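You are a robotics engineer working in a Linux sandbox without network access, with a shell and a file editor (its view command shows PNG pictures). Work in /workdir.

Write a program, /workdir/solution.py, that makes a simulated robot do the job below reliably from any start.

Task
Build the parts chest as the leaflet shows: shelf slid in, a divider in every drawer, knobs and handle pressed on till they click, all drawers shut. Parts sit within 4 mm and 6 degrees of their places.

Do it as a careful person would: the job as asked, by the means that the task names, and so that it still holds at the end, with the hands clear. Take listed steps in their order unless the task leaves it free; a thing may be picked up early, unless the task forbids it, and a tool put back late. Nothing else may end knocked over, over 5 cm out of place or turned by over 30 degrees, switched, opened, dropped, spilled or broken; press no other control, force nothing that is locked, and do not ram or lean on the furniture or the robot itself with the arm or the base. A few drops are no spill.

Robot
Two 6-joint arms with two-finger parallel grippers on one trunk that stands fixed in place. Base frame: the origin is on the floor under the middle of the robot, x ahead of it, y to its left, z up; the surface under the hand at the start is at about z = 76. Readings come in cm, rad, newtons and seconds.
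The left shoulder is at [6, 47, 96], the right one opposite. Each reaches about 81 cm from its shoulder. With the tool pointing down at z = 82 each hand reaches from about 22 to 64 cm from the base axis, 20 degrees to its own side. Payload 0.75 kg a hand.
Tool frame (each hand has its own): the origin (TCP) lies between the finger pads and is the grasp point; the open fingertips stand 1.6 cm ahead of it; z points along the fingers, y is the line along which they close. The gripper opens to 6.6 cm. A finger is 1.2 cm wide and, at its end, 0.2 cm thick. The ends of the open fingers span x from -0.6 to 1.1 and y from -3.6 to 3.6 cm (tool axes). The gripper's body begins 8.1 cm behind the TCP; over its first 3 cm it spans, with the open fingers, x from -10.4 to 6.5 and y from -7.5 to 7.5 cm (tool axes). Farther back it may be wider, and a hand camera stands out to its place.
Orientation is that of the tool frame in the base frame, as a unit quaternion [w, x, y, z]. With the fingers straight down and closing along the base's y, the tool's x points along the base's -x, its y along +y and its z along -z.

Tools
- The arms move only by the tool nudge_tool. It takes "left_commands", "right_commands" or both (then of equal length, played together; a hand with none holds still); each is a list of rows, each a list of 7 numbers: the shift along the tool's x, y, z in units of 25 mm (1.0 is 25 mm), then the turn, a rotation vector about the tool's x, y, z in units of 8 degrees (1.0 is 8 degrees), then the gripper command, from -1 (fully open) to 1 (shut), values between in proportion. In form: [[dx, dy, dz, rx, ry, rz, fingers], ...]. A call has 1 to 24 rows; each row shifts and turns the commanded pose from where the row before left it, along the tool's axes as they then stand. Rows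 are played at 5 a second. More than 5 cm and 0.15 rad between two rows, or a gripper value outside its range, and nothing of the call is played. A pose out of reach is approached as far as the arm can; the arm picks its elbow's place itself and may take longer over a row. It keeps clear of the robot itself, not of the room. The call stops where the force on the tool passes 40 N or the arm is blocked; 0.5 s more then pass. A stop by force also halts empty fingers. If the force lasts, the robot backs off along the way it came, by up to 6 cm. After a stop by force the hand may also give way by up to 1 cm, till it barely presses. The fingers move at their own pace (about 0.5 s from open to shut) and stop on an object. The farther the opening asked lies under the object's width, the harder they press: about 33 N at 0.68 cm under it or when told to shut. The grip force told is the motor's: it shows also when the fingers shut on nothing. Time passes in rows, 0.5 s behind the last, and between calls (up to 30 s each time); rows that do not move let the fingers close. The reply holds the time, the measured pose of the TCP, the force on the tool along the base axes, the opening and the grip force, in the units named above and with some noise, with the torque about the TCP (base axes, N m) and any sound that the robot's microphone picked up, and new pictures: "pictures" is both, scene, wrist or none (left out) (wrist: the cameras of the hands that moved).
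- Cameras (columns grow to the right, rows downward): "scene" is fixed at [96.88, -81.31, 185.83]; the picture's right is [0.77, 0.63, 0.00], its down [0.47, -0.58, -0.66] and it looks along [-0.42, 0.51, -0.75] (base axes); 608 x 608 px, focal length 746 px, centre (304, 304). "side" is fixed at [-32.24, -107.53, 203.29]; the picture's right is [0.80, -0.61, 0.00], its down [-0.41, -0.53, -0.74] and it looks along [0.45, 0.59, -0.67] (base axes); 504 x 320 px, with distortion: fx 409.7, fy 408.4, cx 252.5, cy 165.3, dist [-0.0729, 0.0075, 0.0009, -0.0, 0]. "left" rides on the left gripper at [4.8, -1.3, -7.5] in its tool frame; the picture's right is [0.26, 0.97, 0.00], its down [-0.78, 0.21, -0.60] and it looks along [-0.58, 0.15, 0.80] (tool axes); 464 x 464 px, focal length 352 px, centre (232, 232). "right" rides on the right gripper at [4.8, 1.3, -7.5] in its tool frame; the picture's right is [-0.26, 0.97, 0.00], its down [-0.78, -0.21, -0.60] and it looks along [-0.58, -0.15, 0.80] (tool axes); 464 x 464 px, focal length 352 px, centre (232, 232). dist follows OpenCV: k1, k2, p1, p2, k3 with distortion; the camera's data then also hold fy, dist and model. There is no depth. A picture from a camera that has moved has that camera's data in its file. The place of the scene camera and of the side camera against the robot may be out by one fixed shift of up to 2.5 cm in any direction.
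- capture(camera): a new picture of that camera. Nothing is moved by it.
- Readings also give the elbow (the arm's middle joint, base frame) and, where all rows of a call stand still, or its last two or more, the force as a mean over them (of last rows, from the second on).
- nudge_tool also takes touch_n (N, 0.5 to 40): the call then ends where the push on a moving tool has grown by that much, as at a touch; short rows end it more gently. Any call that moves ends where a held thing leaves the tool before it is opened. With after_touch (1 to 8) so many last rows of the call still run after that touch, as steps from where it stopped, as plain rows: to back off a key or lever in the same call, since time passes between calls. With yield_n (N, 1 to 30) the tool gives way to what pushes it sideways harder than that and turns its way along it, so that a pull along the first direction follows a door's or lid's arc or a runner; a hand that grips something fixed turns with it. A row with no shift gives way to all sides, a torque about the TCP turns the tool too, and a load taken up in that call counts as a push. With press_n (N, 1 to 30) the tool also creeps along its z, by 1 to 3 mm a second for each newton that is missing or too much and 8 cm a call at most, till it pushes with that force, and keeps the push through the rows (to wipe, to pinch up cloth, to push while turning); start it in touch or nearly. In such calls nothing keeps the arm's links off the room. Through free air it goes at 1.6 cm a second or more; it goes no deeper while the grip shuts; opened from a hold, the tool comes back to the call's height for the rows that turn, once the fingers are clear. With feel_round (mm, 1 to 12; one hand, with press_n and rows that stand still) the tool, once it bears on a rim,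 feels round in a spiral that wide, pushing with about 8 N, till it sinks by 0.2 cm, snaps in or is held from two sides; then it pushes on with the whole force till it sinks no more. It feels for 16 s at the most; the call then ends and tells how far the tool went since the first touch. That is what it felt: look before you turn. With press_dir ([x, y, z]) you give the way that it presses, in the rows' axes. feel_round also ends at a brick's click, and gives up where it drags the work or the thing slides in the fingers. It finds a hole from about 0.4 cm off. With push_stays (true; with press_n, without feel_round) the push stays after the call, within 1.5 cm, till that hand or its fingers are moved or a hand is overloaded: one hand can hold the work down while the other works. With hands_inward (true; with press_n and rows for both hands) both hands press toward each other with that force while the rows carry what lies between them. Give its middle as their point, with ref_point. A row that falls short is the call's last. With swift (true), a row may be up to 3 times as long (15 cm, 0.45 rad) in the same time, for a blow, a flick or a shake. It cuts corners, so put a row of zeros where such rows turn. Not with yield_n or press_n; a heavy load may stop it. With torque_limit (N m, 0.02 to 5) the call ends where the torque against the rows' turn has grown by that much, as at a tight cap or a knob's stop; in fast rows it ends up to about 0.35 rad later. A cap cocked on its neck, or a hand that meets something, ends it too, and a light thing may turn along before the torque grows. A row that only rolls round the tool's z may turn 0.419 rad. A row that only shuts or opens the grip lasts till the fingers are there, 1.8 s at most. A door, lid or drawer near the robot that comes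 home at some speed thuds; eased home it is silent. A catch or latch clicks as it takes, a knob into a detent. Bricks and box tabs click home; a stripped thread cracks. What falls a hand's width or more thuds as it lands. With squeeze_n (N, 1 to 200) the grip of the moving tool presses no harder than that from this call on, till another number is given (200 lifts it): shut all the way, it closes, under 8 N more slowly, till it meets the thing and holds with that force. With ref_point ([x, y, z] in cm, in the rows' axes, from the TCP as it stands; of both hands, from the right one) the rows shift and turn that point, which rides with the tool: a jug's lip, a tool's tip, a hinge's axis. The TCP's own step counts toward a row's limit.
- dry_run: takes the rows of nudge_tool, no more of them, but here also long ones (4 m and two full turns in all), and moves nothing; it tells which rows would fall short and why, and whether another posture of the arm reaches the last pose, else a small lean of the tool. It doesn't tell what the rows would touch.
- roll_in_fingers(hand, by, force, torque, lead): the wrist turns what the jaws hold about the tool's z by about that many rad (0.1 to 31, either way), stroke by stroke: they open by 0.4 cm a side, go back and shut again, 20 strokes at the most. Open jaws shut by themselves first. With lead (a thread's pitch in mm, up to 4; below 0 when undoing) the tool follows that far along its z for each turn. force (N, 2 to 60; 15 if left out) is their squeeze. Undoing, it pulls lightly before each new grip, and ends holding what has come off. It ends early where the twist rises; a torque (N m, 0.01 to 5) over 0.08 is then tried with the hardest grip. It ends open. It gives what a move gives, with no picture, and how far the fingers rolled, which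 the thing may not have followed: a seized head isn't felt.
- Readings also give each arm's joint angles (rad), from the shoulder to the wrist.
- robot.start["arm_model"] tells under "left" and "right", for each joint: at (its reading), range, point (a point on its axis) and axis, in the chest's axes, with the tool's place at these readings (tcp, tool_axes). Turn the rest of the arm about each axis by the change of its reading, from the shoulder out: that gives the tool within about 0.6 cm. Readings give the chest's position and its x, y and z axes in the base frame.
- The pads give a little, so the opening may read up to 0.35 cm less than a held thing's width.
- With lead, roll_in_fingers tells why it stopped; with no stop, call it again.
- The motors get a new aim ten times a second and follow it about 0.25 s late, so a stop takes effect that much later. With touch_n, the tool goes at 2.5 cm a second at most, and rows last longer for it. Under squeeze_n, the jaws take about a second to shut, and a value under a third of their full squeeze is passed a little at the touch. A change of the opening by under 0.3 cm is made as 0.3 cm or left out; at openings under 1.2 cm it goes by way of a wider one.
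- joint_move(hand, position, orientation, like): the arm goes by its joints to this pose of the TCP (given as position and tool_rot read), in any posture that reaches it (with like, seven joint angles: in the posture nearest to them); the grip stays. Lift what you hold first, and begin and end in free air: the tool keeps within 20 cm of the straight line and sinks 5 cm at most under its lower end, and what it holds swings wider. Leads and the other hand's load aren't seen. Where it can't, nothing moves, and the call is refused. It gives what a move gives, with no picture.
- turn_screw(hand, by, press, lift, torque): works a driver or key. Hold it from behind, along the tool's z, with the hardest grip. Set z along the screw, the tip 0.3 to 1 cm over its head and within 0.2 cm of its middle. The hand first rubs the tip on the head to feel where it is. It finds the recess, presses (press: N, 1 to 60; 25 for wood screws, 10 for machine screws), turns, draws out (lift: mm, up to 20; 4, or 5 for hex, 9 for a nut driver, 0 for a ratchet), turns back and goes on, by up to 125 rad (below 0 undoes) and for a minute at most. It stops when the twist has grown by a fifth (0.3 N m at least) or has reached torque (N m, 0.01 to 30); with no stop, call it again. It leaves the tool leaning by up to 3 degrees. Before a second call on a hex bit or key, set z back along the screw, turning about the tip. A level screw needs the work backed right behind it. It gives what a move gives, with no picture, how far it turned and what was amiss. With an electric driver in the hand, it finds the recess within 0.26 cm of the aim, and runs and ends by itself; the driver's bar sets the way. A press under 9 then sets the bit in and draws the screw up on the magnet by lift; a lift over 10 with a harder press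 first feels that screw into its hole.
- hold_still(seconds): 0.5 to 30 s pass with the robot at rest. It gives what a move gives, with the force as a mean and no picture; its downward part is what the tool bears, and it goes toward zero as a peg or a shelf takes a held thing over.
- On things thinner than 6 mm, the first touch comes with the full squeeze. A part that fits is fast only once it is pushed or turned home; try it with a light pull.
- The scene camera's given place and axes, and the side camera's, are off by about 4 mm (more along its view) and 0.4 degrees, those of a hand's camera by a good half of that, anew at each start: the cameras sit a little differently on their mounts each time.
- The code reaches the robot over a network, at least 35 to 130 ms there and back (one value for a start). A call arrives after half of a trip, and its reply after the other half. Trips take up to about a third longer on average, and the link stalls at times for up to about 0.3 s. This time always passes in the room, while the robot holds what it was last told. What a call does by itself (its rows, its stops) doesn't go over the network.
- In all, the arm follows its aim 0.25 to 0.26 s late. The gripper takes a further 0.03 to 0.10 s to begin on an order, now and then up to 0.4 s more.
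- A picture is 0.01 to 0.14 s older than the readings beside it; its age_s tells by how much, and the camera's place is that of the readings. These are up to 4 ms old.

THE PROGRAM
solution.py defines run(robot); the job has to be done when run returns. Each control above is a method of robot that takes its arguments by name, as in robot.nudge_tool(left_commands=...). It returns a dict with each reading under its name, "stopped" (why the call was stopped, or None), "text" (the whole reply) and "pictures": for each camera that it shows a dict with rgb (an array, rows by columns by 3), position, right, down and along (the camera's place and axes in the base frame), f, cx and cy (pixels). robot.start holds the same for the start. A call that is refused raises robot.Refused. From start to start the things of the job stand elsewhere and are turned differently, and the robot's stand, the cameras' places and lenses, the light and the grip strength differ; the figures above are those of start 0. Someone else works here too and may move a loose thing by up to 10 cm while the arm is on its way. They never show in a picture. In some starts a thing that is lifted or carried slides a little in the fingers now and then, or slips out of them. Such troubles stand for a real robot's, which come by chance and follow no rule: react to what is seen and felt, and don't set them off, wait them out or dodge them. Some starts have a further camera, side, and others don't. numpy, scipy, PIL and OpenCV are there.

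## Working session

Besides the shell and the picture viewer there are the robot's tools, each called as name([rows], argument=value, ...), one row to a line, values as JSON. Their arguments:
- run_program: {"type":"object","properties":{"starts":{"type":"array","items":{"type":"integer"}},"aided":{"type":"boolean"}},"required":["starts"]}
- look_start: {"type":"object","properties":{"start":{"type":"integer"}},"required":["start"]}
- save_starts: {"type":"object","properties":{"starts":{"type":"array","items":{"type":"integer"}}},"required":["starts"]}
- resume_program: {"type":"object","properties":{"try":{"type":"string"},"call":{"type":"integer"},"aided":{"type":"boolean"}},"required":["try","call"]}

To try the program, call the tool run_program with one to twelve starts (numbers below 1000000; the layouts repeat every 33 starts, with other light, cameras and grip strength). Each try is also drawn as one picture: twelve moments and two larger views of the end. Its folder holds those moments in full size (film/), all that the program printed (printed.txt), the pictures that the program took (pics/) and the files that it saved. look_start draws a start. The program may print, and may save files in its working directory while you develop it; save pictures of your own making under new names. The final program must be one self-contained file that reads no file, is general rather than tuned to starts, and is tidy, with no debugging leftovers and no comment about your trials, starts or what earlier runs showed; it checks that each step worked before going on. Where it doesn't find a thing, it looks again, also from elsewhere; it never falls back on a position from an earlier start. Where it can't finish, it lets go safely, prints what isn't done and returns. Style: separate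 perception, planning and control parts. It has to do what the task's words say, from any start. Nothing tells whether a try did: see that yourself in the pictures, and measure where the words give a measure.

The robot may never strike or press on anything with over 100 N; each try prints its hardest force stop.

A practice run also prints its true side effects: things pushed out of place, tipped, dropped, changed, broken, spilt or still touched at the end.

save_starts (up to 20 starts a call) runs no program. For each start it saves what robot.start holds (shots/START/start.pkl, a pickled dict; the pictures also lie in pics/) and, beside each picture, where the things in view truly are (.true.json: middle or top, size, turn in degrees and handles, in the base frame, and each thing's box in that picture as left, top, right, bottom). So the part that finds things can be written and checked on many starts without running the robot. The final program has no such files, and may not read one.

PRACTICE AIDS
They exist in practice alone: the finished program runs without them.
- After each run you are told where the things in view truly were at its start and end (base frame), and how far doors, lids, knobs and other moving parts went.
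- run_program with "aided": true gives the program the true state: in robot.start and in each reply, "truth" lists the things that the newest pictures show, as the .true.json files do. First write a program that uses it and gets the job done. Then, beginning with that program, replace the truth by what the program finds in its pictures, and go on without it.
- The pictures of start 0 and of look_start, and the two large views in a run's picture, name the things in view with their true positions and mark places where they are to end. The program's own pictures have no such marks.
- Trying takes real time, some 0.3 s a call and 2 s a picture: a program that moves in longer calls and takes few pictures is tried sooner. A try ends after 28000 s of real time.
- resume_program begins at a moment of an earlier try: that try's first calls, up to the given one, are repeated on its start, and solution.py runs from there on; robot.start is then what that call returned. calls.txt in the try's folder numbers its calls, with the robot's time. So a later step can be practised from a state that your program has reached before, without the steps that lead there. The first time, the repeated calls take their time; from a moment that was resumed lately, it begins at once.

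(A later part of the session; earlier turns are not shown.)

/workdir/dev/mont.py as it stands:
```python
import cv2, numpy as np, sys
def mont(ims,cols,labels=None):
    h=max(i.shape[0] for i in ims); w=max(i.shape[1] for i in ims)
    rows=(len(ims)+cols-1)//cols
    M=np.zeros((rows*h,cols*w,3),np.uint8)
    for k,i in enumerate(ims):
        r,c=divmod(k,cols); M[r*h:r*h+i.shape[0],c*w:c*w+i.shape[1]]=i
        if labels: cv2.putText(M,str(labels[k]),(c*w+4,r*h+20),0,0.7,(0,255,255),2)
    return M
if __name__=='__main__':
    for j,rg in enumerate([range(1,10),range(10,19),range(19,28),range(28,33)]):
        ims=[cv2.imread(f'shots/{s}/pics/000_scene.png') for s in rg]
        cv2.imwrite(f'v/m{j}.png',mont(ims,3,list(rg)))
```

```bash
cd /workdir/dev; cat src/56* src/57* src/58*
```

```text
# ---------------------------------------------------------------------------
# Planning: the hands' paths. A path is three lists of legs of tool poses: rising, crossing and landing.
# ---------------------------------------------------------------------------

HAND_MARGINS, LOAD_MARGINS = (1.4, 0.6), (2.0, 1.4, 0.6)
CARRY_HEIGHTS = np.array([2.0, 3.2, 4.4, 5.5, 7.0, 9.0, 11.0, 13.0, 16.0, 20.0])
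# The margins that a level carry may keep from things, each with its cost in centimetres of height
CARRY_MARGINS = {1.8: 0.0, 1.1: 2.2, 0.6: 6.0}
# The things that are carried level, and by how much each may come to hang lower
DROOPS = {CASE: 2.4, SHELF: 0.9, DRAWER: 0.9}


def straight(start, end, step=3.5):
    whole = difference(start, end)
    count = int(max(np.linalg.norm(whole[:3]) / step, np.linalg.norm(whole[3:]) / 0.13)) + 1
    return np.array([nudged(start, whole * (index + 1) / count) for index in range(count)])


def sweeps(arm, start, end):
    """Ways between two poses that turn about the vertical, the short and the long way round."""
    turn = end[:3, :3] @ start[:3, :3].T
    short = flat_state(pose(axes=turn))[2]
    tilt = rotation_vector(rot_z(-short) @ turn)
    for angle in (short, short - math.copysign(2 * math.pi, short)):
        count = int(max(distance(start, end) / 3.5, (abs(angle) + np.linalg.norm(tilt)) / 0.13)) + 1
        tools = [pose(start[:3, 3] + share * (end - start)[:3, 3], rot_z(share * angle) @ rotation(share * tilt) @ start[:3, :3])
                 for share in np.arange(1, count) / count]
        yield np.array([arm.within_reach(tool, 59.8) for tool in tools] + [end])


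def swing(arm, start, end):
    """The way between two poses on which all joints turn evenly."""
    first, last = arm.solve(start), arm.solve(end)
    if np.isnan([first, last]).any():
        return end[None]
    count = int(np.sum(np.abs(last - first) * (14, 14, 10, 5, 7, 5))) + 1
    return np.array([arm.forward(first + (last - first) * (index + 1) / count) for index in range(count)])


def halved(start, tools):
    """The poses of a way from a start together with those halfway between them."""
    return np.vstack([tools, (np.vstack([start[None], tools[:-1]]) + tools) / 2])


def body_balls(arm, tool, opening):
    """Centres and radii of balls that cover a hand and, if its arm is given, the forearm."""
    fingers = finger_points(round(opening, 1))
    centres = [apply(tool, BALLS), apply(tool, fingers)]
    radii = [np.full(len(BALLS), BALL_RADIUS), np.zeros(len(fingers))]
    if arm is not None:
        elbow, wrist = arm.chain(arm.solve(tool))[2][2:4]
        centres.append(np.linspace(wrist, elbow, 8))
        radii.append(np.full(8, 4.5))
    return np.vstack(centres), np.concatenate(radii)


def gap_between(first, second):
    (centres_a, radii_a), (centres_b, radii_b) = first, second
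    return float(np.nanmin(np.linalg.norm(centres_a[:, None] - centres_b, axis=2) - radii_a[:, None] - radii_b))


def open_paths(arm, relief, start, goal, openings, thing, hold):
    """Paths that rise, cross straight over the things between and land; the roomy and short ones come first."""
    load = thing and apply(hold, thing.underside)
    log("OPEN PATH", thing.shape.name) if thing and thing.shape in (CASE, SHELF, DRAWER) else None
    brink = min(relief.edge + 3, start[0, 3], goal[0, 3]) - 1 if thing else 0

    def clear(tools, margin, widths=openings):
        free = np.all([relief.clears_hand(tools, width, margin, margin) for width in widths], axis=0)
        if thing:
            free &= relief.clears(tools, load, margin, min(margin, 0.3 + margin / 3)) & (tools[:, 0, 3] > brink * (margin > 1))
        return free

    def stops(end, margin, width):
        """The end and the poses above it that are in free air and in a clear line with it."""
        inward, middle = (unit((aim - end[:3, 3]) * (1, 1, 0)) for aim in (arm.shoulder, 30 * X))
        poses = [arm.within_reach(shifted(end, Z * rise + back)) for rise in (1.5, 3, 5, 8, 12, 17, 24)
                 for back in (0, 5 * inward, 13 * inward, 7 * middle)]
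        lines = [straight(end, stop, 1.0) for stop in itertools.compress(poses, clear(np.array(poses), margin))]
        return ([end] * bool(clear(end[None], margin)[0])
                + [line[-1] for line in lines if arm.glides(line) and clear(line[1:], 0.0, [width]).all()])

    def length(pair):
        corners = (start, *pair, goal)
        aslant = sum(np.linalg.norm((stop - end)[:2, 3]) for stop, end in zip(pair, (start, goal)))
        return aslant + sum(1.5 * math.sqrt(gone) + gone for gone in map(distance, corners, corners[1:]))

    for margin in LOAD_MARGINS if thing else HAND_MARGINS:
        pairs = itertools.product(stops(start, margin, openings[0]), stops(goal, margin, openings[-1]))
        for up, over in sorted(pairs, key=length):
            swings = [] if thing and thing.shape is DRAWER else [swing(arm, up, over)]
            for middle in itertools.chain(sweeps(arm, up, over), swings):
                if clear(halved(up, middle), margin).all() and arm.glides(np.vstack([up[None], middle])):
                    yield [straight(start, up)] * (up is not start), [middle], [straight(over, goal)] * (over is not goal)


def lattice_route(joints, tight, source, target):
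    """The best chain of cells through a lattice of joint angles that are NaN where it is barred; or None."""
    cells = np.arange(joints[..., 0].size).reshape(joints.shape[:3])
    links = []
    for step in list(itertools.product((-1, 0, 1), repeat=3))[:13]:
        near = np.abs(joints - np.roll(joints, step, (0, 1, 2))).max(-1) < 0.5
        lengths = np.where(tight | np.roll(tight, step, (0, 1, 2)), 1 + np.dot(step, step), np.linalg.norm(step))
        links.append((lengths[near], cells[near], np.roll(cells, step, (0, 1, 2))[near]))
    lengths, firsts, seconds = map(np.concatenate, zip(*links))
    graph = sparse.csr_matrix((lengths, (firsts, seconds)), (cells.size, cells.size))
    onward = csgraph.dijkstra(graph, directed=False, indices=cells[target], return_predecessors=True)[1]
    chain = [cells[source]]
    while onward[chain[-1]] >= 0:
        chain.append(onward[chain[-1]])
    return chain if chain[-1] == cells[target] else None


class Carry:
    """Paths on which a thing is held level and as low as can be, going round things rather than over them.

    A state is the thing's x, y and yaw.
    """

    def __init__(self, arm, relief, opening, thing, hold):
        self.arm, self.relief, self.opening, self.thing, self.grasp = arm, relief, opening, thing, inverse(hold)

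    def needed(self, states, margin):
        """The height that keeps a margin from the things in each state."""
        frames, droop = flat_poses(states.reshape(-1, 3)), DROOPS[self.thing.shape]
        return np.maximum(self.relief.rise(frames, self.thing.underside, margin, floor=0.8, droop=droop),
                          self.relief.hand_rise(frames @ self.grasp, self.opening, margin, 0.6)).reshape(states.shape[:-1])

    def raised(self, states, height):
        """The tool's poses at a height, or as high as the arm gets, and their heights."""
        tools = flat_poses(states) @ self.grasp
        heights = np.minimum(height, self.arm.headroom(tools))
        return shifted(tools, heights[..., None] * Z), heights

    def lattice(self, first, last):
        """A lattice of states, well on the bench, and the cells in it that stand for two states."""
        brink = self.relief.edge + self.thing.shape.high[:2].min() + 1.5
        low, high = np.minimum(first, last) - (2, 16, 0), np.maximum(first, last) + (2, 16, 0)
        axes = (np.arange(min(brink - 2, low[0]), max(68, high[0] + 2), 2.0), np.arange(low[1], high[1], 2.0),
                np.arange(-180, 180, 15) * DEG)
        states = np.stack(np.meshgrid(*axes, indexing="ij"), -1)
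        ends = [tuple(np.abs(axis - value).argmin() for axis, value in zip(axes, end)) for end in (first, last)]
        states[ends[0]], states[ends[1]] = first, last
        near_ends = np.min([np.linalg.norm(states[..., :2] - end[:2], axis=-1) for end in (first, last)], axis=0) < 4.5
        allowed = (states[..., 0] > brink - 0.1) | near_ends
        allowed[0] = allowed[:, 0] = False
        return states, allowed, *ends

    def profile(self, route, margin, ends):
        """Heights along a route that only rise and then only fall, from and to at least those of its ends."""
        needs = np.pad(self.needed(route, margin), 1)
        levels = CARRY_HEIGHTS[np.searchsorted(CARRY_HEIGHTS[:-1], np.max([needs[:-2], needs[1:-1], needs[2:]], axis=0))]
        levels[[0, -1]] = np.maximum(levels[[0, -1]], ends)
        return np.minimum(np.maximum.accumulate(levels), np.maximum.accumulate(levels[::-1])[::-1])

    def legs(self, route, margin):
        """A route of states and heights in as few straight legs as stay clear, or None if it cuts a corner."""
        legs = []
        while len(route) > 1:
            for skip, room in [(skip, margin) for skip in range(len(route) - 1, 0, -1)] + [(1, margin * 0.6)]:
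                change = route[skip] - route[0]
                count = int(max(np.linalg.norm(change[[0, 1, 3]]) / 3.2, abs(change[2]) / 0.13)) + 1
                line = np.linspace(route[0], route[skip], 2 * count + 1)
                tools, heights = self.raised(line[:, :3], line[:, 3])
                if np.all(self.needed(line[:, :3], room) <= heights) and self.arm.glides(tools[::2]):
                    break
            else:
                return None
            legs.append(tools[2::2])
            route = route[skip:]
        return legs

    def paths(self, start, goal):
        frames = [tool @ inverse(self.grasp) for tool in (start, goal)]
        ends = np.array([flat_state(frame) for frame in frames])
        states, allowed, source, target = self.lattice(*ends)
        needs = functools.lru_cache(lambda margin: self.needed(states, margin))
        weight = 4 if self.thing.shape is CASE else 1
        for margin, height in sorted(itertools.product(CARRY_MARGINS, CARRY_HEIGHTS),
                                     key=lambda pair: CARRY_MARGINS[pair[0]] + weight * pair[1]):
            if np.any(self.needed(ends, margin) > self.raised(ends, height)[1]):
                continue
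            tools, heights = self.raised(states, height)
            joints = self.arm.solve(tools)
            joints[~allowed | (needs(margin) > heights) | (self.arm.room(joints) < 0.03) | (joints[..., 4] < 0.12)] = np.nan
            chain = lattice_route(joints, needs(max(CARRY_MARGINS)) > heights, source, target)
            if chain:
                route = np.vstack([ends[0], states.reshape(-1, 3)[chain[1:-1]], ends[1]])
                route[:, 2] = np.unwrap(route[:, 2])
                levels = self.profile(route, margin, [frame[2, 3] - TABLE_Z for frame in frames])
                up, over = self.raised(ends, levels[[0, -1]])[0]
                path = [straight(start, up)], self.legs(np.c_[route, levels], margin), [straight(over, goal)]
                if path[1] and self.arm.glides(np.vstack(sum(path, []))):
                    yield path


def plan_path(arm, relief, other, start, goal, openings, thing=None, hold=None):
    """A path from start to goal that keeps off the balls of the other arm.

    The fingers go from the first opening to the second on the crossing. hold is the frame of the thing in the hand.
    """
    def gap(tools):
        return min(gap_between(body_balls(arm, tool, max(openings)), other) for tool in tools)

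    paths = open_paths(arm, relief, start, goal, openings, thing, hold)
    if thing and thing.shape in DROOPS and min((tool @ hold)[2, 2] for tool in (start, goal)) > 0.8:
        paths = itertools.chain(Carry(arm, relief, openings[0], thing, hold).paths(start, goal), paths)
    least_gap = min(3.0, gap([start, goal]) - 0.5)
    for path in paths:
        if gap(np.vstack(sum(path, []))) > least_gap:
            return path
    raise NoWay(f"no clear path for the {arm.side} hand")
# ---------------------------------------------------------------------------
# Planning: where the parts belong and how the hands get them there
# ---------------------------------------------------------------------------

SHELF_SEAT = pose((0.05, 0, CASE_LEDGE))
DIVIDER_SEAT = pose(GROOVE)
KNOB_SEAT = pose(HOLE)
BAYS = [pose((0, y, z + 0.06)) for z in (CASE_FLOOR, CASE_LEDGE + SHELF_PLATE) for y in (-BAY_PITCH, 0, BAY_PITCH)]
HANDLE_SEAT = pose((0, 0, SOCKET_TOP))
MOUTH_GAP = 1.0

# The ways of a part's back into the case's mouth. Below the shelf a drawer has to duck under the ledges.
SHELF_ENTRY, UPPER_ENTRY = [(0.9, 0, 0.4)], [(0.9, 0, 0.24)]
LOWER_ENTRY = [(0.3, 0, 0.3), (0.45, 0, -0.18), (1.1, 0, -0.08)]


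def twins(seat):
    """The seats of a part that is the same either way round."""
    return [seat, turned(seat)]


def shortfall(tool, opening):
    """How far a tool pose, given in the case's frame, has to be drawn back to stay before the case's front."""
    fingers, balls = apply(tool, finger_points(round(opening, 1))), apply(tool, BALLS) + BALL_RADIUS * (X - Z)
    points = np.vstack([fingers[fingers[:, 2] < CASE_TOP + 1], balls[balls[:, 2] < SOCKET_TOP]])
    return max(0.0, np.max(points[:, 0], initial=-np.inf) - CASE_FRONT + 0.4)


def mouth_depth(shape, seat):
    """How far a part slides from where its back meets the case's front to its seat."""
    return seat[0, 3] + shape.high[0] - CASE_FRONT


def slide_stations(shape, seat, grip):
    """Tool poses in the case's frame at which a part starts to slide in and at which it is let go."""
    tool = seat @ grip.pose
    short = shortfall(tool, grip.opening)
    if seat[0, 3] - short < CASE_FRONT + 1.0:
        return []
    return [shifted(tool, -X * back) for back in (mouth_depth(shape, seat) + MOUTH_GAP, short)]


def station_costs(arm, relief, targets, stations, opening):
    """For each frame of the target, the cost of working at the most awkward of some tool poses on it."""
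    if not stations:
        return np.full(len(targets), np.inf)
    costs = np.max([arm.strain(targets @ station) for station in stations], axis=0)
    reached = np.flatnonzero(costs < np.inf)
    costs[reached] += np.max([relief.crowding(targets[reached] @ station, opening) for station in stations], axis=0)
    return costs


def slide_costs(arm, relief, cases, shape, seats, grips):
    """The cost of sliding a part into the case: a row for each frame of the case and a column for each grip."""
    costs = np.stack([np.min([station_costs(arm, relief, cases, slide_stations(shape, seat, grip), grip.opening)
                              for seat in seats], axis=0) for grip in grips], 1)
    reached = np.flatnonzero(costs.min(1) < np.inf)
    waiting = shifted(seats[0], -X * (mouth_depth(shape, seats[0]) + 2 * MOUTH_GAP) + 0.7 * Z)
    load = np.vstack([shape.underside] + [apply(KNOB_SEAT, KNOB.underside)] * (shape is DRAWER))
    costs[reached[~relief.clears(cases[reached] @ waiting, load, 0.8)]] = np.inf
    return costs


def handle_costs(arm, relief, cases, grip):
    """The cost of setting the handle on cases at these frames: a column for each way round."""
    return np.stack([station_costs(arm, relief, cases, [shifted(seat @ grip.pose, Z * z) for z in (0.3, 3)], grip.opening)
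                     for seat in twins(HANDLE_SEAT)], 1)


def divider_costs(arm, relief, drawers, grip):
    """The cost of setting a divider into drawers at these frames: a column for each way round."""
    seated = [drawers @ seat @ grip.pose for seat in twins(DIVIDER_SEAT)]
    return np.stack([np.maximum(pose_costs(arm, relief, tools, grip.opening), arm.strain(shifted(tools, Z * (DRAWER_TOP + 2))))
                     + relief.crowding(hovering(tools), FULL_OPENING) / 2 for tools in seated], 1)


def plan_watch(arm, relief, blockers, bodies, sights, bearings):
    """A pose from which an open hand's camera sees most of some points, best along one of the bearings.

    blockers are the solids that may hide them, bodies the balls of the other arm that it has to keep off.
    """
    middle = sights.mean(0)
    options = list(itertools.product(np.arange(-180, 180, 15) * DEG, (-10, 5, 20, 35), (0, -25, 25), (17, 21, 26, 32)))
    tools = np.array([pose(axes=tool_axes(yaw, pitch * DEG, lean * DEG)) for yaw, pitch, lean, _ in options])
    reach = np.array([option[3] for option in options])
    rays = (tools @ arm.mount)[:, :3, :3] @ unit([0, -0.12, 1])
    eyes = middle - rays * reach[:, None]
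    tools[:, :3, 3] = eyes - tools[:, :3, :3] @ arm.mount[:3, 3]
    costs = arm.strain(tools) + reach / 4 + 6 * (1 - np.max(rays @ np.transpose(bearings), axis=1))
    costs[~relief.clears_hand(tools, FULL_OPENING, 1.6, 1.6)] = np.inf
    best = (np.inf, None)
    for index in np.argsort(costs):
        if costs[index] >= best[0]:
            break
        gap = min(gap_between(body_balls(arm, tools[index], FULL_OPENING), body) for body in bodies)
        if gap > 4:
            best = min(best, (costs[index] + 12 * blockers.hide(eyes[index], sights).mean(), index))
    if best[1] is None:
        raise NoWay(f"the {arm.side} hand finds no place to watch from")
    return tools[best[1]]


def meeting_rolls(drawer_tool, knob_tool):
    """The rolls of the knob at which the two hands pass each other, with a cost for each.

    The tools' poses are given in the frames of the parts that they hold.
    """
    holder = body_balls(None, drawer_tool, 5.1)
    gaps = {roll: gap_between(holder, body_balls(None, KNOB_SEAT @ pose(axes=rot_x(roll * DEG)) @ knob_tool, 3.2))
            for roll in (-60, -45, -30, 30, 45, 60)}
    return [(roll, abs(roll) / 25 + max(0.0, 4.0 - gap)) for roll, gap in gaps.items() if gap > 2.0]


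def plan_meeting(holder, presser, relief, edge, drawer_tool, knob_tool):
    """Where in the air two hands best press a knob on: the drawer's frame and the knob's seat."""
    level = np.array([flat_pose(x, y, yaw * DEG, TABLE_Z + height) for x in edge + np.array([4, 7, 10, 13])
                      for y in (0, 8, 16) for yaw in range(60, 121, 15) for height in (4.5, 6.5, 9, 13)])
    best = (np.inf, None, None)
    for (roll, cost), share in itertools.product(meeting_rolls(drawer_tool, knob_tool), (0, 0.5)):
        frames = level @ pose(axes=rot_x(-share * roll * DEG))
        seat = KNOB_SEAT @ pose(axes=rot_x(roll * DEG))
        totals = (cost + share + (frames[:, 2, 3] - TABLE_Z) / 3 + 3 * ramp(frames[:, 0, 3], edge + 9, edge + 4)
                  + station_costs(holder, relief, frames, [drawer_tool, shifted(drawer_tool, -3 * X)], FULL_OPENING)
                  + station_costs(presser, relief, frames, [shifted(seat @ knob_tool, X * x) for x in (-4, 3)], 3.2))
        totals[~relief.clears(frames, DRAWER.underside, 1.2, 1.2)] = np.inf
        best = min(best, (totals.min(), frames[totals.argmin()], seat), key=lambda entry: entry[0])
    if best[0] == np.inf:
        raise NoWay("no room for the hands to meet")
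    return best[1:]
# ---------------------------------------------------------------------------
# Planning: where things have to stand for each step, and which hand takes them how
# ---------------------------------------------------------------------------

STORE_Y, WATCHED_Y = 17.0, -15.0
WAYS_IN = {SHELF: X, DRAWER: X, DIVIDER: -Z, HANDLE: -Z}


def finite_ways(arm, grips, costs):
    return [(arm, grip, cost) for grip, cost in zip(grips, costs) if cost < np.inf]


def push_poses(part, push):
    """Tool poses on a part's target: to look at the part from, to start pushing at and to end at."""
    short = distance(part.frame, part.seat)
    start, end = (shifted(part.seat @ push.approach, -WAYS_IN[part.shape] * back) for back in (short + 0.6, -0.3))
    return hovering(shifted(start, -WAYS_IN[part.shape] * 1.2)), start, end


def push_costs(ways, part, relief, targets):
    """The cost of pushing a part home: a row for each frame of its target and a column for each way (arm, push)."""
    return np.stack([station_costs(arm, relief, targets, push_poses(part, push), 1.0)
                     + push.price(arm) for arm, push in ways], 1)


class Stations:
    """The costs of the places at which the steps may be done, and the ways (arm, grip, cost of going on) to do them.

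    The right arm fits the shelf, the dividers and the knobs; the left one holds the drawers and slides them in.
    """

    def __init__(self, world, left, right):
        self.world, self.left, self.right = world, left, right
        self.reaches = {}

    def hindered(self, relief, cases, margin):
        """For each frame of the case, the number of other parts from which it alone keeps the hands."""
        counts = np.zeros(len(cases))
        for thing in [thing for thing in relief.things if thing.shape in PARTS]:
            key = thing, thing.frame.tobytes()
            if key not in self.reaches:
                bare = Relief(self.world, *[other for other in self.world.things if other.shape in PARTS])
                self.reaches[key] = reaching_points((self.left, self.right), bare, thing)
            if self.reaches[key]:
                counts += in_the_way(cases, self.reaches[key], margin)
        return counts

    def case_for_drawers(self, relief, frames):
        """Once filled the case stays, so all parts have to be within reach, and the handle has to be set on there."""
        costs = 1.5 * np.max([slide_costs(self.left, relief, frames, DRAWER, [bay], DRAWER_GRIPS[5:6])[:, 0]
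                              for bay in BAYS[:3:2]], axis=0)
        good = np.flatnonzero(costs < np.inf)
        arms, cases = (self.left, self.right), frames[good]
        grips = BAR_GRIPS if any(handle.frame[2, 2] > 0.5 for handle in self.world.all(HANDLE)) else LEG_GRIPS
        costs[good] += 0.7 * np.min([handle_costs(arm, relief, cases, grip) for arm in arms for grip in grips], (0, 2))
        costs[good] += 0.3 * np.min([arm.strain(cases @ shifted(HANDLE_SEAT @ push.approach, 1.5 * X + 5.5 * Z)) + push.cost
                                     for arm in arms for push in PUSHES[HANDLE] if push.yaw == 0], axis=0)
        for handle in self.world.all(HANDLE):
            costs[good] += 12 * ramp(np.linalg.norm(cases[:, :2, 3] - handle.frame[:2, 3], axis=1), 19, 13)
        costs[good] += np.where(self.hindered(relief, cases, 0.4) > 0, np.inf, 5 * self.hindered(relief, cases, 1.3))
        return costs

    def case_for_shelf(self, relief, frames):
        """The left hand has to be able to look into the case's front."""
        costs = 1.5 * slide_costs(self.right, relief, frames, SHELF, [SHELF_SEAT], SHELF_GRIPS[3:5]).max(1)
        costs[(frames[:, 1, 3] < WATCHED_Y) | (frames[:, 1, 0] > 0.6)] = np.inf
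        good = np.flatnonzero(costs < np.inf)
        costs[good] += np.minimum(self.case_for_drawers(relief, frames[good]), MOVE_PRICE)
        costs[good] += 1.5 * MOVE_PRICE * np.sqrt(self.hindered(relief, frames[good], 1.0))
        return costs

    def shelf_ways(self, relief, case):
        costs = slide_costs(self.right, relief, case.frame[None], SHELF, twins(SHELF_SEAT), SHELF_GRIPS)[0]
        return finite_ways(self.right, SHELF_GRIPS, costs)

    def dividing_costs(self, ways, relief, drawers):
        costs = np.stack([divider_costs(arm, relief, drawers, grip).min(1) + cost for arm, grip, cost in ways], 1)
        return np.where(drawers[:, 1:2, 3] > WATCHED_Y, costs, np.inf)

    def stored(self, ways):
        return lambda relief, frames: readiness(ways, relief, frames) + 2 * MOVE_PRICE * (frames[:, 1, 3] < STORE_Y)

    @property
    def holding_ways(self):
        """A drawer that gets its knob is held at its back, best with the camera looking at its front."""
        return [(self.left, grip, 10.0 * (grip.yaw == 0)) for grip in DRAWER_GRIPS
                if grip.tips[0] > 2 and grip.tips[2] < 2 and grip.pitch in (-20, 42)]

    @property
    def knob_ways(self):
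        return [(self.right, grip, (grip.pitch - 22) / 6) for grip in KNOB_GRIPS if grip.yaw == 0 and grip.pitch >= 20]

    @property
    def sliding_ways(self):
        return [(self.left, grip, 0.0) for grip in DRAWER_GRIPS[5:7]]

    def bay_ways(self, relief, case, bay):
        costs = slide_costs(self.left, relief, case.frame[None], DRAWER, [bay], SLIDING_GRIPS)[0]
        return finite_ways(self.left, SLIDING_GRIPS, costs)

    def handle_ways(self, relief, case):
        grips = LEG_GRIPS + BAR_GRIPS
        return [way for arm in (self.left, self.right) for way in finite_ways(
            arm, grips, [handle_costs(arm, relief, case.frame[None], grip).min() for grip in grips])]

    def readiest(self, things, worth):
        """The thing that stands best for a step, or else the one that is easiest to move."""
        def rank(thing):
            moving = 2 * MOVE_PRICE + taking_cost((self.left, self.right), self.world, thing) + thing.frame[1, 3] / 20
            return min(worth(Relief(self.world, thing), thing.frame[None])[0], moving) + 3 * thing.setbacks
        return min(things, key=rank)
```

```bash
cd /workdir/dev; cat lg.sh; cat t_drop.py; cat sim.py | head -120; ls
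```

```text
#!/bin/bash
# lg.sh RUN [from to [level]]  level 0: steps, 1: +takes, 2: +details, 3: all
case ${4:-1} in
0) P='FAILURE\|NOPATH\|MAKE\|Trace\|Error';;
1) P='FAILURE\|NOPATH\|MAKE\|Trace\|Error\|TAKE\|PUT\|=====\|PUSH HOME\|peek';;
2) P='FAILURE\|NOPATH\|MAKE\|Trace\|Error\|TAKE\|PUT\|=====\|PUSH\|ENTERED\|seated\|measure\|hold \|found\|SLID\|DOWN\|closed\|FACING\|MEET';;
*) P='.';;
esac
cat /workdir/runs/$1/log.txt | awk -v a=${2:-0} -v b=${3:-99999} '{n=substr($1,2)+0; if(n>=a&&n<=b)print}' | grep "$P" | sed -E 's/(\.[0-9]{2})[0-9]+/\1/g;s/  */ /g;s/\[ /[/g;s/ \]/]/g;s/-?0\.( |\])/0\1/g;s/ None$//;s/===== /= /;s/^\[([0-9]+)\]/\1/' | cut -c1-${W:-140}
from lib import *
import lib
lib.log=lambda *a:print('   ',*a) if a[0] in('drawers',) else None
ims=[]
for a in sys.argv[1:]:
    r,c=a.split('@'); D,arms,V=load_run('/workdir/runs/'+r)
    cs=sorted({v.call for v in V['tour']},key=lambda k:abs(k-int(c)))[0]; W=[v for v in V['tour'] if v.call==cs]
    w=World(); t=time.time(); take_stock(w,W); print(a,f'{time.time()-t:.1f}s',{s.name:w.lacking(s) for s in PARTS if w.lacking(s)})
    F=Finder(W,w)
    for d in w.all(DRAWER):
        vs=nearest_views(W,d.frame,4); e0=facing_evidence(d,d.frame,vs,F.blockers(d.frame))
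        p=Thing(DIVIDER); p.frame=DIVIDER_SEAT; p.home=True; d.fitted=[p]
        print(desc(d.frame),round(F.fit(DRAWER,d.frame,level_ways(.05,.002))[1],2),'ev',round(e0,1),round(facing_evidence(d,d.frame,vs,F.blockers(d.frame)),1))
        if d.frame[2,2]<.999: ims+=[crop(v,apply(d.frame,DRAWER.middle),8,240,[(DRAWER,d.frame)]) for v in vs]
if ims: cv2.imwrite('../v/a.png',mont(ims,4))
"""ideal kinematic run of the job's planning on cached worlds: sim.py RANGE [picname]"""
from t_plan import *
import traceback
LOG=[]; RNG=np.random.default_rng(int(os.environ.get("SEED",0)))
G=lib.__dict__
G.update(log=lambda *a:LOG.append(' '.join(map(str,a))),print=lambda *a:None)
class FakeRobot:
    def __init__(s,n): s.start=start_of(n)
class FakeRig(Rig):
    calls=0
    def play(s,rows,pictures='none',**o):
        s.calls+=1
        for h in rows:
            h.motors=h.aim-h.push-h.lead; h.opening=max((1-h.fingers)/2*6.6,h.grip.width if h.grip and h.fingers>.9 else 0)
            if h.push.any() and abs(h.push*STIFFNESS).max()>600: s.clicks+=1
        return dict(stopped=None,pictures={},text='')
    def views(s,r): return [None]
    def look(s,*h): return [None]
class Fake(Builder):
    def survey(s):
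        for h in s.free_hands: h.move(stop_pose(h,PARKED)); h.refuge=None
        if len(s.world.blind) and s.world.all(CASE)[0].parts(SHELF):
            k=Thing(KNOB); k.frame=pose((*s.world.blind.mean(0),76.8)); s.world.things.append(k); s.world.blind=np.zeros((0,2))
    def measure(s,t,v):
        t.frame=nudged(t.frame,RNG.normal(size=6)*(.12,.12,0,0,0,.008)); return t.frame
    def measure_hold(s,hand,view):
        if hand.held.shape is CASE: return True
        hand.hold=shifted(hand.hold,RNG.normal(size=3)*(.15,0,.1)); hand.held.frame=hand.tool@hand.hold; return True
    def blockers(s,*a): return []
def sight(s,spread):
    s.follow_target(); s.part.frame=s.hand.tool@s.hand.hold; return []
Docking.sight=sight
G['fit_seated']=lambda part,*a:distance(part.frame,part.seat)-.01
_pp=plan_path
def pp(arm,relief,other,start,goal,openings,thing=None,hold=None):
    opening=max(openings); load=thing and apply(hold,thing.underside)
    try:
        r=_pp(arm,relief,other,start,goal,openings,thing,hold)
        if thing and thing.shape is CASE:
            T=np.vstack(sum(r,[])); P=apply_each(T,load); over=relief.under(P,0.2).max()
            U=relief.under(P,0.2); gapm=np.where(U>0,P[...,2]-76-U,99); ii=np.unravel_index(gapm.argmin(),gapm.shape); LOG.append(f'LIFT {P[...,2].min(1).max()-76:.1f} over {over:.1f} n{len(T)} mingap {gapm.min():.1f} at {ii} {P[ii].round(1)} legs {[len(x) for x in r]}'); over=over*(gapm.min()<2.5); CUR.append(f'{P[...,2].min(1).max()-76:.0f}'+('!' if over else ''))
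        if thing and thing.shape in (DRAWER,SHELF,KNOB,HANDLE,DIVIDER):
            T=np.vstack(sum(r,[])); P=apply_each(T,load); h=P[...,2].min(1)-76; c=(T@hold)[:,0,3]-EDGE[0]
            ends=max(apply(F,load)[:,2].min()-76 for F in (start,goal))
            CARRY.append((thing.shape.name,h.max(),ends,c.min(),len(T))); LOG.append(f'CARRY {thing.shape.name} {h.max():.1f} ends {ends:.1f} edge {c.min():.1f} n{len(T)} {start[:3,3].round(0)} {goal[:3,3].round(0)}')
        return r
    except NoWay:
        def info(T):
            c=[m for m in (1.4,.6,0,-.5) if relief.clears_hand(T[None],opening,max(m,0),m)[0] and (load is None or relief.clears(T[None],load,max(m,0),floor=min(m,.8))[0])]
            return f'p{T[:3,3].round(0)} z{T[:3,2].round(1)} q{arm.solve(T).round(1)} clear{c[:1]} gap{gap_between(body_balls(arm,T,opening),other):.0f}'
        LOG.append(f'NOPATH {arm.side} load{load is not None} o{opening:.1f}\nNOPATH  '+info(start)+'\nNOPATH  '+info(goal))
        raise
G['plan_path']=pp; CUR=[0]; CARRY=[]; EDGE=[0]
def run(d):
    LOG.clear(); CUR.clear(); n=int(d.split('start')[-1]); w,arms=world_of(d)
    rig=FakeRig(FakeRobot(n)); CARRY.clear(); EDGE[0]=w.edge
    for k,h in rig.hands.items(): h.arm.set_calibration(arms[k].calibration)
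    b=Fake(rig); b.world=b.stations.world=w; t=time.process_time()
    try: b.build(); res=f'left {len(b.undone())}' if b.undone() else 'ok'
    except Exception as e: res=f'{type(e).__name__} {e} @'+where(); LOG.append(traceback.format_exc())
    takes=[l.split()[1] for l in LOG if l.startswith('TAKE')]
    F=collections.Counter(l[8:] for l in LOG if l.startswith('FAILURE'))
    sys.stdout.write(f"{n} {' '.join(k[:3]+str(takes.count(k)) for k in dict.fromkeys(takes))} {time.process_time()-t:.0f}s {rig.calls} {res} room{sum(l.startswith('MAKE R') for l in LOG)} way{sum(l.startswith('MAKE W') for l in LOG)} lifts {','.join(CUR)} H{[int(sum(a<c[1]<=b for c in CARRY if c[0]=='drawer')) for a,b in ((0,4),(4,6),(6,8),(8,11),(11,99))]} E{[int(sum(c[3]<e for c in CARRY)) for e in (0,2)]} {'{nowatch}' if sum(l.startswith('WATCH') for l in LOG)<8 else ''} {dict(F) or ''}\n"); sys.stdout.flush()
    open(f'/workdir/v/sim{n}.txt','w').write('\n'.join(LOG)); pickle.dump([(s.name,F) for s,F in w.placed()],open(f'/workdir/v/simw{n}.pkl','wb'))
    return w
if __name__=='__main__':
    ns=list(eval('np.r_['+sys.argv[1]+']')); ws=[run(d) for d in dirs(ns)]
    cv2.imwrite(f'../v/{sys.argv[2] if len(sys.argv)>2 else "a"}.png',mont([rimg(w) for w in ws],4,ns))
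ba.py
base0.py
build.py
cal004.pkl
cal31.pkl
crop.py
devtail.py
dv.py
e1.py
e10.py
e11.py
e2.py
e3.py
e4.py
e5.py
e6.py
e7.py
e8.py
e9.py
fit1.py
fit2.py
fv.py
fv2.py
holds.pkl
kin0.py
kn.py
kn2.py
kv.py
lay.py
lg.sh
lib.py
mont.py
plot.py
pv.py
show.py
show.sh
sim.py
simall.sh
simv.py
src
src_023
src_024
src_025
src_027
sub.py
sv.py
t.py
t1.py
t_arr.py
t_aud.py
t_cal.py
t_cal2.py
t_cal3.py
t_calls.py
t_case.py
t_chk.py
t_crop.py
t_dbg.py
t_drop.py
t_edge.py
t_face.py
t_find.py
t_h.py
t_h2.py
t_hf.py
t_hold.py
t_hold2.py
t_hold3.py
t_hold4.py
t_k.py
t_k2.py
t_meet.py
t_mouth.py
t_plan.py
t_plate.py
t_press.py
t_redo.py
t_right.py
t_rows.py
t_seat.py
t_take.py
t_top.py
t_wide.py
t_worlds.py
t_x.py
top.py
```

```bash
cd /workdir/dev; W=170 ./lg.sh 027_start150 700 900 1 | head -70; ls ../runs/027_start150 | head -20
```

```text
702 = setting a drawer upright cpu123 w957
702 TAKE drawer left [4.1 1. 2.5] 90 45 0.0 [47.42 28.18 78.38 143.12 90.18]
715 PUT drawer [55.55 36. 76. -60 0]
723 = pushing a divider home cpu125 w982
723 PUSH HOME divider left 0 0 0.0 0.0
724 = fitting a divider cpu125 w984
724 TAKE drawer left [-2.6 0 1.4] 0 42 0.0 [58.51 45.89 76. -36.89 0]
735 PUT drawer [45.55 -8. 76. -30 0]
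745 TAKE divider right [0 0 2.1] -90 15 0.0 [52.67 -14.55 76.8 89.47 0]
786 = fitting a divider cpu129 w1044
786 TAKE drawer left [-2.6 0 1.4] 0 25 0.0 [45.37 -7.89 75.97 -28.31 0.13]
798 PUT drawer [41.55 24. 76. -150 0]
807 FAILURE no way to bring the drawer where it is needed fit_divider>shift>make_room>plan_room cpu141 w1079
832 = fitting a divider cpu142 w1128
832 FAILURE no way to bring the drawer where it is needed fit_divider>shift>make_room>plan_room cpu150 w1136
856 = fitting a divider cpu152 w1181
856 FAILURE no way to bring the drawer where it is needed fit_divider>shift>make_room>plan_room cpu160 w1189
880 = fitting a divider cpu162 w1238
880 FAILURE no way to bring the drawer where it is needed fit_divider>shift>make_room>plan_room cpu171 w1248
calls.txt
dump.pkl
end.pkl
film
film.png
log.txt
pics
printed.txt
shots.bin
solution.py
```

```bash
cd /workdir/dev; cat t_plan.py | head -60; cat devtail.py; cat e11.py; cat top.py; cat lib.py | head -70
```

```text
from lib import *
import lib
def world_of(d,redo=False):
    f=d+'/world.pkl'
    if redo or not os.path.exists(f):
        D,arms,V=load_run(d); w=World(); take_stock(w,V['tour'][:24])
        pickle.dump(([(s.name,T) for s,T in w.placed()],w.edge,w.clutter,{k:a.calibration for k,a in arms.items()},w.blind),open(f,'wb'))
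    T,e,c,cal,b=pickle.load(open(f,'rb'))
    arms={k:Arm(k,start_of(int(d.split('start')[-1]))) for k in SIDES}
    for k in arms: arms[k].set_calibration(cal[k])
    w=World(); w.edge,w.clutter=e,c
    for n,F in T: w.things.append(Thing(SHAPES[n])); w.things[-1].frame=F
    if any(map(w.lacking,PARTS)): w.blind=b
    return w,arms
def rimg(w,k=.62):
    R=Relief(w)
    im=cv2.applyColorMap(np.clip(np.sqrt(R.heights)*60,0,255).astype(np.uint8),cv2.COLORMAP_JET); im[:,:int((w.edge-26)/.2)]=0
    for sh,F in w.placed():
        if sh in (DRAWER,CASE): cv2.circle(im,tuple(int(c) for c in R.cells(apply(F,(-4.3,0,0)))),3,(255,255,255),-1)
    return cv2.resize(np.ascontiguousarray(im.transpose(1,0,2)[::-1,::-1][20:-30,60:-50]),None,fx=k,fy=k,interpolation=cv2.INTER_AREA)
def dirs(ns):
    have={int(d.split('start')[-1])%33:d for d in sorted(glob.glob('/workdir/runs/0*_start*'),reverse=True) if os.path.exists(d+'/world.pkl')}
    return [have[n] for n in ns if n in have]
import pickle, time
np.set_printoptions(precision=2, suppress=True, linewidth=200)
CALLS = []; RIG = []
class Spy:
    """logs all calls (without pixels, which the run folder keeps)"""
    def __init__(s, robot): s.r = robot; s.start = robot.start; s.Refused = robot.Refused; s.last = robot.start
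    def __getattr__(s, name):
        f = getattr(s.r, name)
        def call(**kw):
            rep = f(**kw); s.last = rep
            CALLS.append((name, kw, {k: v for k, v in rep.items() if k != 'pictures'}))
            return rep
        return call
LOGF = open('log.txt', 'w', buffering=1)
T0 = time.time()
def log(*a):
    if a[0] in ('=====', 'FAILURE'): a += (f'cpu{time.process_time():.0f} w{time.time() - T0:.0f}',)
    if a[0] == 'TAKE' and RIG: print(f'[{len(CALLS)}]', 'sag', *[(h.sag * 1000).round().astype(int) for h in RIG[0].hands.values()], file=LOGF)
    print(f'[{len(CALLS)}]', *a, file=LOGF)
_pp = plan_path
def plan_path(arm, relief, other, start, goal, openings, thing=None, hold=None):
    opening = max(openings); load = thing and apply(hold, thing.underside)
    try: return _pp(arm, relief, other, start, goal, openings, thing, hold)
    except NoWay:
        def info(T):
            c = [m for m in (1.4, .6, 0, -.5) if relief.clears_hand(T[None], opening, max(m, 0), m)[0] and (load is None or relief.clears(T[None], load, max(m, 0), floor=min(m, .8))[0])]
            return f'p{T[:3,3].round(0)} z{T[:3,2].round(1)} q{arm.solve(T).round(1)} clear{c[:1]} gap{gap_between(body_balls(arm,T,opening),other):.0f}'
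        log('NOPATH', arm.side, load is not None, info(start)); log('NOPATH', info(goal))
        raise
SAVED = {}; BIN = open('shots.bin', 'wb')
def keep(tag, views):
    for v in (views if isinstance(views, list) else [views]):
        if not hasattr(v, 'at'):
            b = cv2.imencode('.png', v.rgb)[1].tobytes(); v.at = (BIN.tell(), len(b)); BIN.write(b); BIN.flush()
        SAVED.setdefault(tag, []).append(dict(at=v.at, side=v.arm.side if v.arm else None, motors=v.motors, opening=v.opening, camera=v.camera, f=v.focal, call=len(CALLS)))
FITS = []
def shot(tag, view, placed=()):
    keep(tag, view); FITS.append((tag, len(SAVED[tag]) - 1, [(s.name, f.copy()) for s, f in placed]))
def desc(F): return np.r_[F[:3, 3], yaw_of(F) / DEG, np.degrees(np.arccos(np.clip(F[2, 2], -1, 1)))]
def dd(A, B):
    d = difference(np.eye(4), inverse(A) @ B); return np.r_[d[:3], d[3:] / DEG].round(2)
def dump(rig):
    pickle.dump(dict(calls=CALLS, saved=SAVED, cal={s: h.arm.calibration for s, h in rig.hands.items()}, white={s: h.arm.bench_colour for s, h in rig.hands.items()}, fits=FITS), open('dump.pkl', 'wb'))
def truth(rig, name):
    return [t for t in rig.robot.last.get('truth', []) if name in t['name']]
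def where():
    import traceback,sys
    return '>'.join(f.name for f in traceback.extract_tb(sys.exc_info()[2])[1:])
def run(robot):
    rig = Rig(Spy(robot)); RIG.append(rig)
    try: experiment(rig)
    except Exception:
        import traceback; log(traceback.format_exc()); print(traceback.format_exc().splitlines()[-1][-150:])
    finally: dump(rig)
def usecal(rig, name):
    for s, c in pickle.load(open('/workdir/dev/' + name, 'rb')).items(): rig.hands[s].arm.set_calibration(c)
def st(h, tag=''):
    log(tag, h.side, 'p', h.tool[:3, 3], 'aim', h.arm.forward(h.aim + h.arm.offsets + h.sag)[:3, 3], 'F', h.force, 'open', h.opening, h.squeeze, h.rig.robot.last['stopped'], *[f'{k}={v}' for k, v in h.rig.robot.last.items() if 'allow' not in k and not k.startswith('left j') and k.split('_')[0] not in ('left', 'right', 'clock', 'text', 'pictures', 'stopped', 'chest position', 'chest axes', 'truth')])
NAMES = {'case': 'case', 'shelf': 'ribbed shelf', 'drawer': 'steel drawer', 'divider': 'drawer divider', 'knob': 'red knob', 'handle': 'handle'}
def last_truth():
    for n, kw, r in CALLS[::-1]:
        if r.get('truth'): return r['truth']
    return []
def true_of(shape, frame):
    c = apply(frame, shape.middle); T = last_truth(); T = T['things'] if isinstance(T, dict) else T
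    T = [t for t in T if NAMES[shape.name] in t['name'] and 'strip' not in t['name']]
    return min(T, key=lambda t: np.linalg.norm(t['centre'] - c)) if T else None
def true_offset(w, shape, target, seat, frame=None):
    """true centre of the part from its seated centre, in the target's axes"""
    a, b = true_of(shape, target.frame @ seat if frame is None else frame), true_of(target.shape, target.frame)
    if not a or not b: return None
    R = target.frame[:3, :3]
    if R[2, 2] > 0.999:
        yaw = (b['yaw'] + 90) * DEG; yaw += math.pi * (abs(wrap(yaw - yaw_of(target.frame))) > 1.6)
        if abs(wrap(yaw - yaw_of(target.frame))) < 0.1: R = rot_z(yaw)
    return (R.T @ (np.array(a['centre']) - b['centre']) + target.shape.middle - apply(seat, shape.middle)).round(2)
def report(d, views):
    est = apply(inverse(d.anchor) @ d.part.frame, d.part.shape.middle) - apply(d.seat, d.part.shape.middle)
    tr = true_offset(None, d.part.shape, d.target, d.seat, d.part.frame)
    log('SIGHT', d.part.shape.name, 'lead', d.offset(), 'rot', dd(d.anchor @ d.seat, d.part.frame)[3:], 'ERR', None if tr is None else (est - tr).round(2))
    for v in views:
        own = v.arm is d.hand.arm; T = d.anchor if own else d.target.frame
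        shot('o' if own else 'w', v, d.target.placed(T) + d.part.placed(T @ inverse(d.anchor) @ d.part.frame))
def extras(r):
    return [l[:200] for l in r['text'].splitlines() if not l.startswith(('left_', 'right_', 'chest', 'clock', 'stops so', 'left joints', 'right joints', 'truth'))]
def yaw_of(frame): return math.atan2(frame[1, 0], frame[0, 0])
def wrap(angle): return (angle + math.pi) % (2 * math.pi) - math.pi
def experiment(rig):
    b = Builder(rig)
    try: b.build(); b.let_go()
    finally:
        pickle.dump([(s.name, F) for s, F in b.world.placed()], open('end.pkl', 'wb'))
        n = open('log.txt').read().count('FAILURE')
        print(len(CALLS), 'calls', n, 'failures; left', len(b.undone()))
from lib import *
# top.py x0,y0,x1,y1 height RUN@call ... : top mosaic of the tour that ended near a call
x0,y0,x1,y1=eval(sys.argv[1]); h=float(sys.argv[2]); ims=[];lab=[]
for a in sys.argv[3:]:
    r,c=a.split('@'); D,arms,V=load_run('/workdir/runs/'+r)
    cs=sorted({v.call for v in V['tour']},key=lambda k:abs(k-int(c)))[0]; W=[v for v in V['tour'] if v.call==cs]
    cell=max(x1-x0,y1-y0)/420; size=(int((x1-x0)/cell),int((y1-y0)/cell)); tot=np.zeros((size[1],size[0],3)); wt=np.zeros(size[::-1])+1e-12
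    P=np.array([x0,y0])+cell*np.stack(np.meshgrid(*map(np.arange,size)),-1)
    for v in W:
        H=v.level_homography((x0,y0),cell,76+h); m=warp(v.clear,H,size)*(v.project(np.dstack([P,np.full(P.shape[:2],76+h)]))[1]>1)
        w=m*(20/np.maximum(np.hypot(np.linalg.norm(P-v.camera[:2,3],axis=2),15),1))**14
        tot+=w[...,None]*warp(v.rgb,H,size); wt+=w
    im=(tot/wt[...,None]).astype(np.uint8)[...,::-1]
    ims.append(np.ascontiguousarray(im.transpose(1,0,2)[::-1,::-1])); lab.append(a[9:])
cv2.imwrite('/workdir/v/a.png',mont(ims,3,lab))
import os
os.environ.setdefault('OPENBLAS_NUM_THREADS','1')
import glob,pickle,time,sys,json
for _f in sorted(glob.glob('/workdir/dev/src/*.py')): exec(compile(open(_f).read(),_f,'exec'))
from mont import mont
np.set_printoptions(precision=2,suppress=True,linewidth=200)
def start_of(s): return pickle.load(open(f'/workdir/shots/{s%33}/start.pkl','rb'))
def log_views(d,arms):
    V=[]
    for l in pickle.load(open(d+'/log.pkl','rb')):
        c=l['side']; rep=l['rep']
        if c in rep['pictures']: V.append(View(rep['pictures'][c],arms[c],arms[c].motor_angles(rep),rep[c+'_opening']))
    return V
class Lazy(View):
    def __init__(s,d,e,arms):
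        s.d,s.at,s.call=d,e['at'],e['call']; s.focal=e['f']; s.centre=np.array([231.5,231.5]); s.arm,s.motors,s.opening=arms[e['side']],e['motors'],e['opening']; s.update()
    def rgb(s):
        f=open(s.d+'/shots.bin','rb'); f.seek(s.at[0]); return cv2.imdecode(np.frombuffer(f.read(s.at[1]),np.uint8),1)
def load_run(d):
    D=pickle.load(open(d+'/dump.pkl','rb')); s=int(d.rstrip('/').split('start')[-1])
    arms={k:Arm(k,start_of(s)) for k in SIDES}
    for k in arms: arms[k].set_calibration(D['cal'][k])
    V={}
    for tag,L in D['saved'].items():
        V[tag]=[]
        for e in L:
            if 'at' in e:
                V[tag].append(Lazy(d,e,arms)); continue
            rgb=cv2.imdecode(e['png'],1); pic=dict(rgb=rgb,f=e['f'],cx=rgb.shape[1]/2,cy=rgb.shape[0]/2)
            if e['side']: v=View(pic,arms[e['side']],e['motors'],e['opening'])
            else:
                C=e['camera']; v=View(dict(pic,right=C[:3,0],down=C[:3,1],along=C[:3,2],position=C[:3,3]))
            v.call=e['call']; V[tag].append(v)
    for k,a in arms.items():
        if 'white' in D: a.bench_colour=D['white'][k]
        elif 'tour' in V: a.bench_colour=bench_colour([v for v in V['tour'] if v.arm is a])
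    return D,arms,V
def bgr(v,scale=1,gamma=1):
    im=(255*(v.rgb[...,::-1]/255.)**gamma).astype(np.uint8)
    return cv2.resize(im,None,fx=scale,fy=scale,interpolation=cv2.INTER_CUBIC) if scale!=1 else im.copy()
def flip(im): return cv2.rotate(im,cv2.ROTATE_180)
def rect(v,o,u,w,ur,wr,ppc=60,gamma=1,grid=True,gain=1):
    """picture of the plane o+a*u+b*w; a to the right, b upward"""
    o,u,w=map(lambda a:np.array(a,float),(o,u,w))
    a=np.arange(ur[0],ur[1],1/ppc); b=np.arange(wr[1],wr[0],-1/ppc)
    P=o+a[None,:,None]*u+b[:,None,None]*w
    px,_=v.project(P)
    im=cv2.remap(np.clip(bgr(v,1,gamma)*float(gain),0,255).astype(np.uint8),px[...,0].astype(np.float32),px[...,1].astype(np.float32),cv2.INTER_CUBIC)
    if grid:
        for x in np.arange(np.ceil(ur[0]),ur[1]):
            for y in np.arange(np.ceil(wr[0]),wr[1]):
                c=(int(round((x-ur[0])*ppc)),int(round((wr[1]-y)*ppc)))
                cv2.drawMarker(im,c,(255,255,0) if x and y else (0,0,255),cv2.MARKER_CROSS,7,1)
    return im
def draw(v,placed,scale=2,gamma=.8,im=None,mask=False,others=()):
    im=bgr(v,scale,gamma) if im is None else im
    if mask:
        for c in cv2.findContours(cv2.resize(v.clear,None,fx=scale,fy=scale,interpolation=0),cv2.RETR_LIST,cv2.CHAIN_APPROX_SIMPLE)[0]: cv2.polylines(im,[c],True,(255,0,255),1)
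    for sh,F in placed:
        P,S=seen_pieces(sh,F,v,Solids([(sh,F)]*sh.opaque+list(others)))
        for a,b in zip(v.project(P-S*.3)[0],v.project(P+S*.3)[0]):
            cv2.line(im,tuple(((a+.5)*scale*16-8).astype(int).tolist()),tuple(((b+.5)*scale*16-8).astype(int).tolist()),(0,255,255),1,cv2.LINE_AA,4)
    return im
def desc(F): return np.r_[F[:3,3],yaw_of(F)/DEG,np.degrees(np.arccos(np.clip(F[2,2],-1,1)))]
def crop(v,p,half=8,size=280,placed=(),gamma=.9,others=()):
    """crop around 3D point p, about +-half cm"""
    c,d=v.project(np.array(p,float)); r=half*v.focal/d; k=size/(2*r)
    M=np.array([[k,0,size/2-k*c[0]],[0,k,size/2-k*c[1]]])
    im=cv2.warpAffine(bgr(v,1,gamma),M,(size,size),flags=cv2.INTER_CUBIC)
```

```bash
cd /workdir/dev; python3 top.py 35,5,82,65 3.6 027_start150@832; echo done
```

```text
done
```

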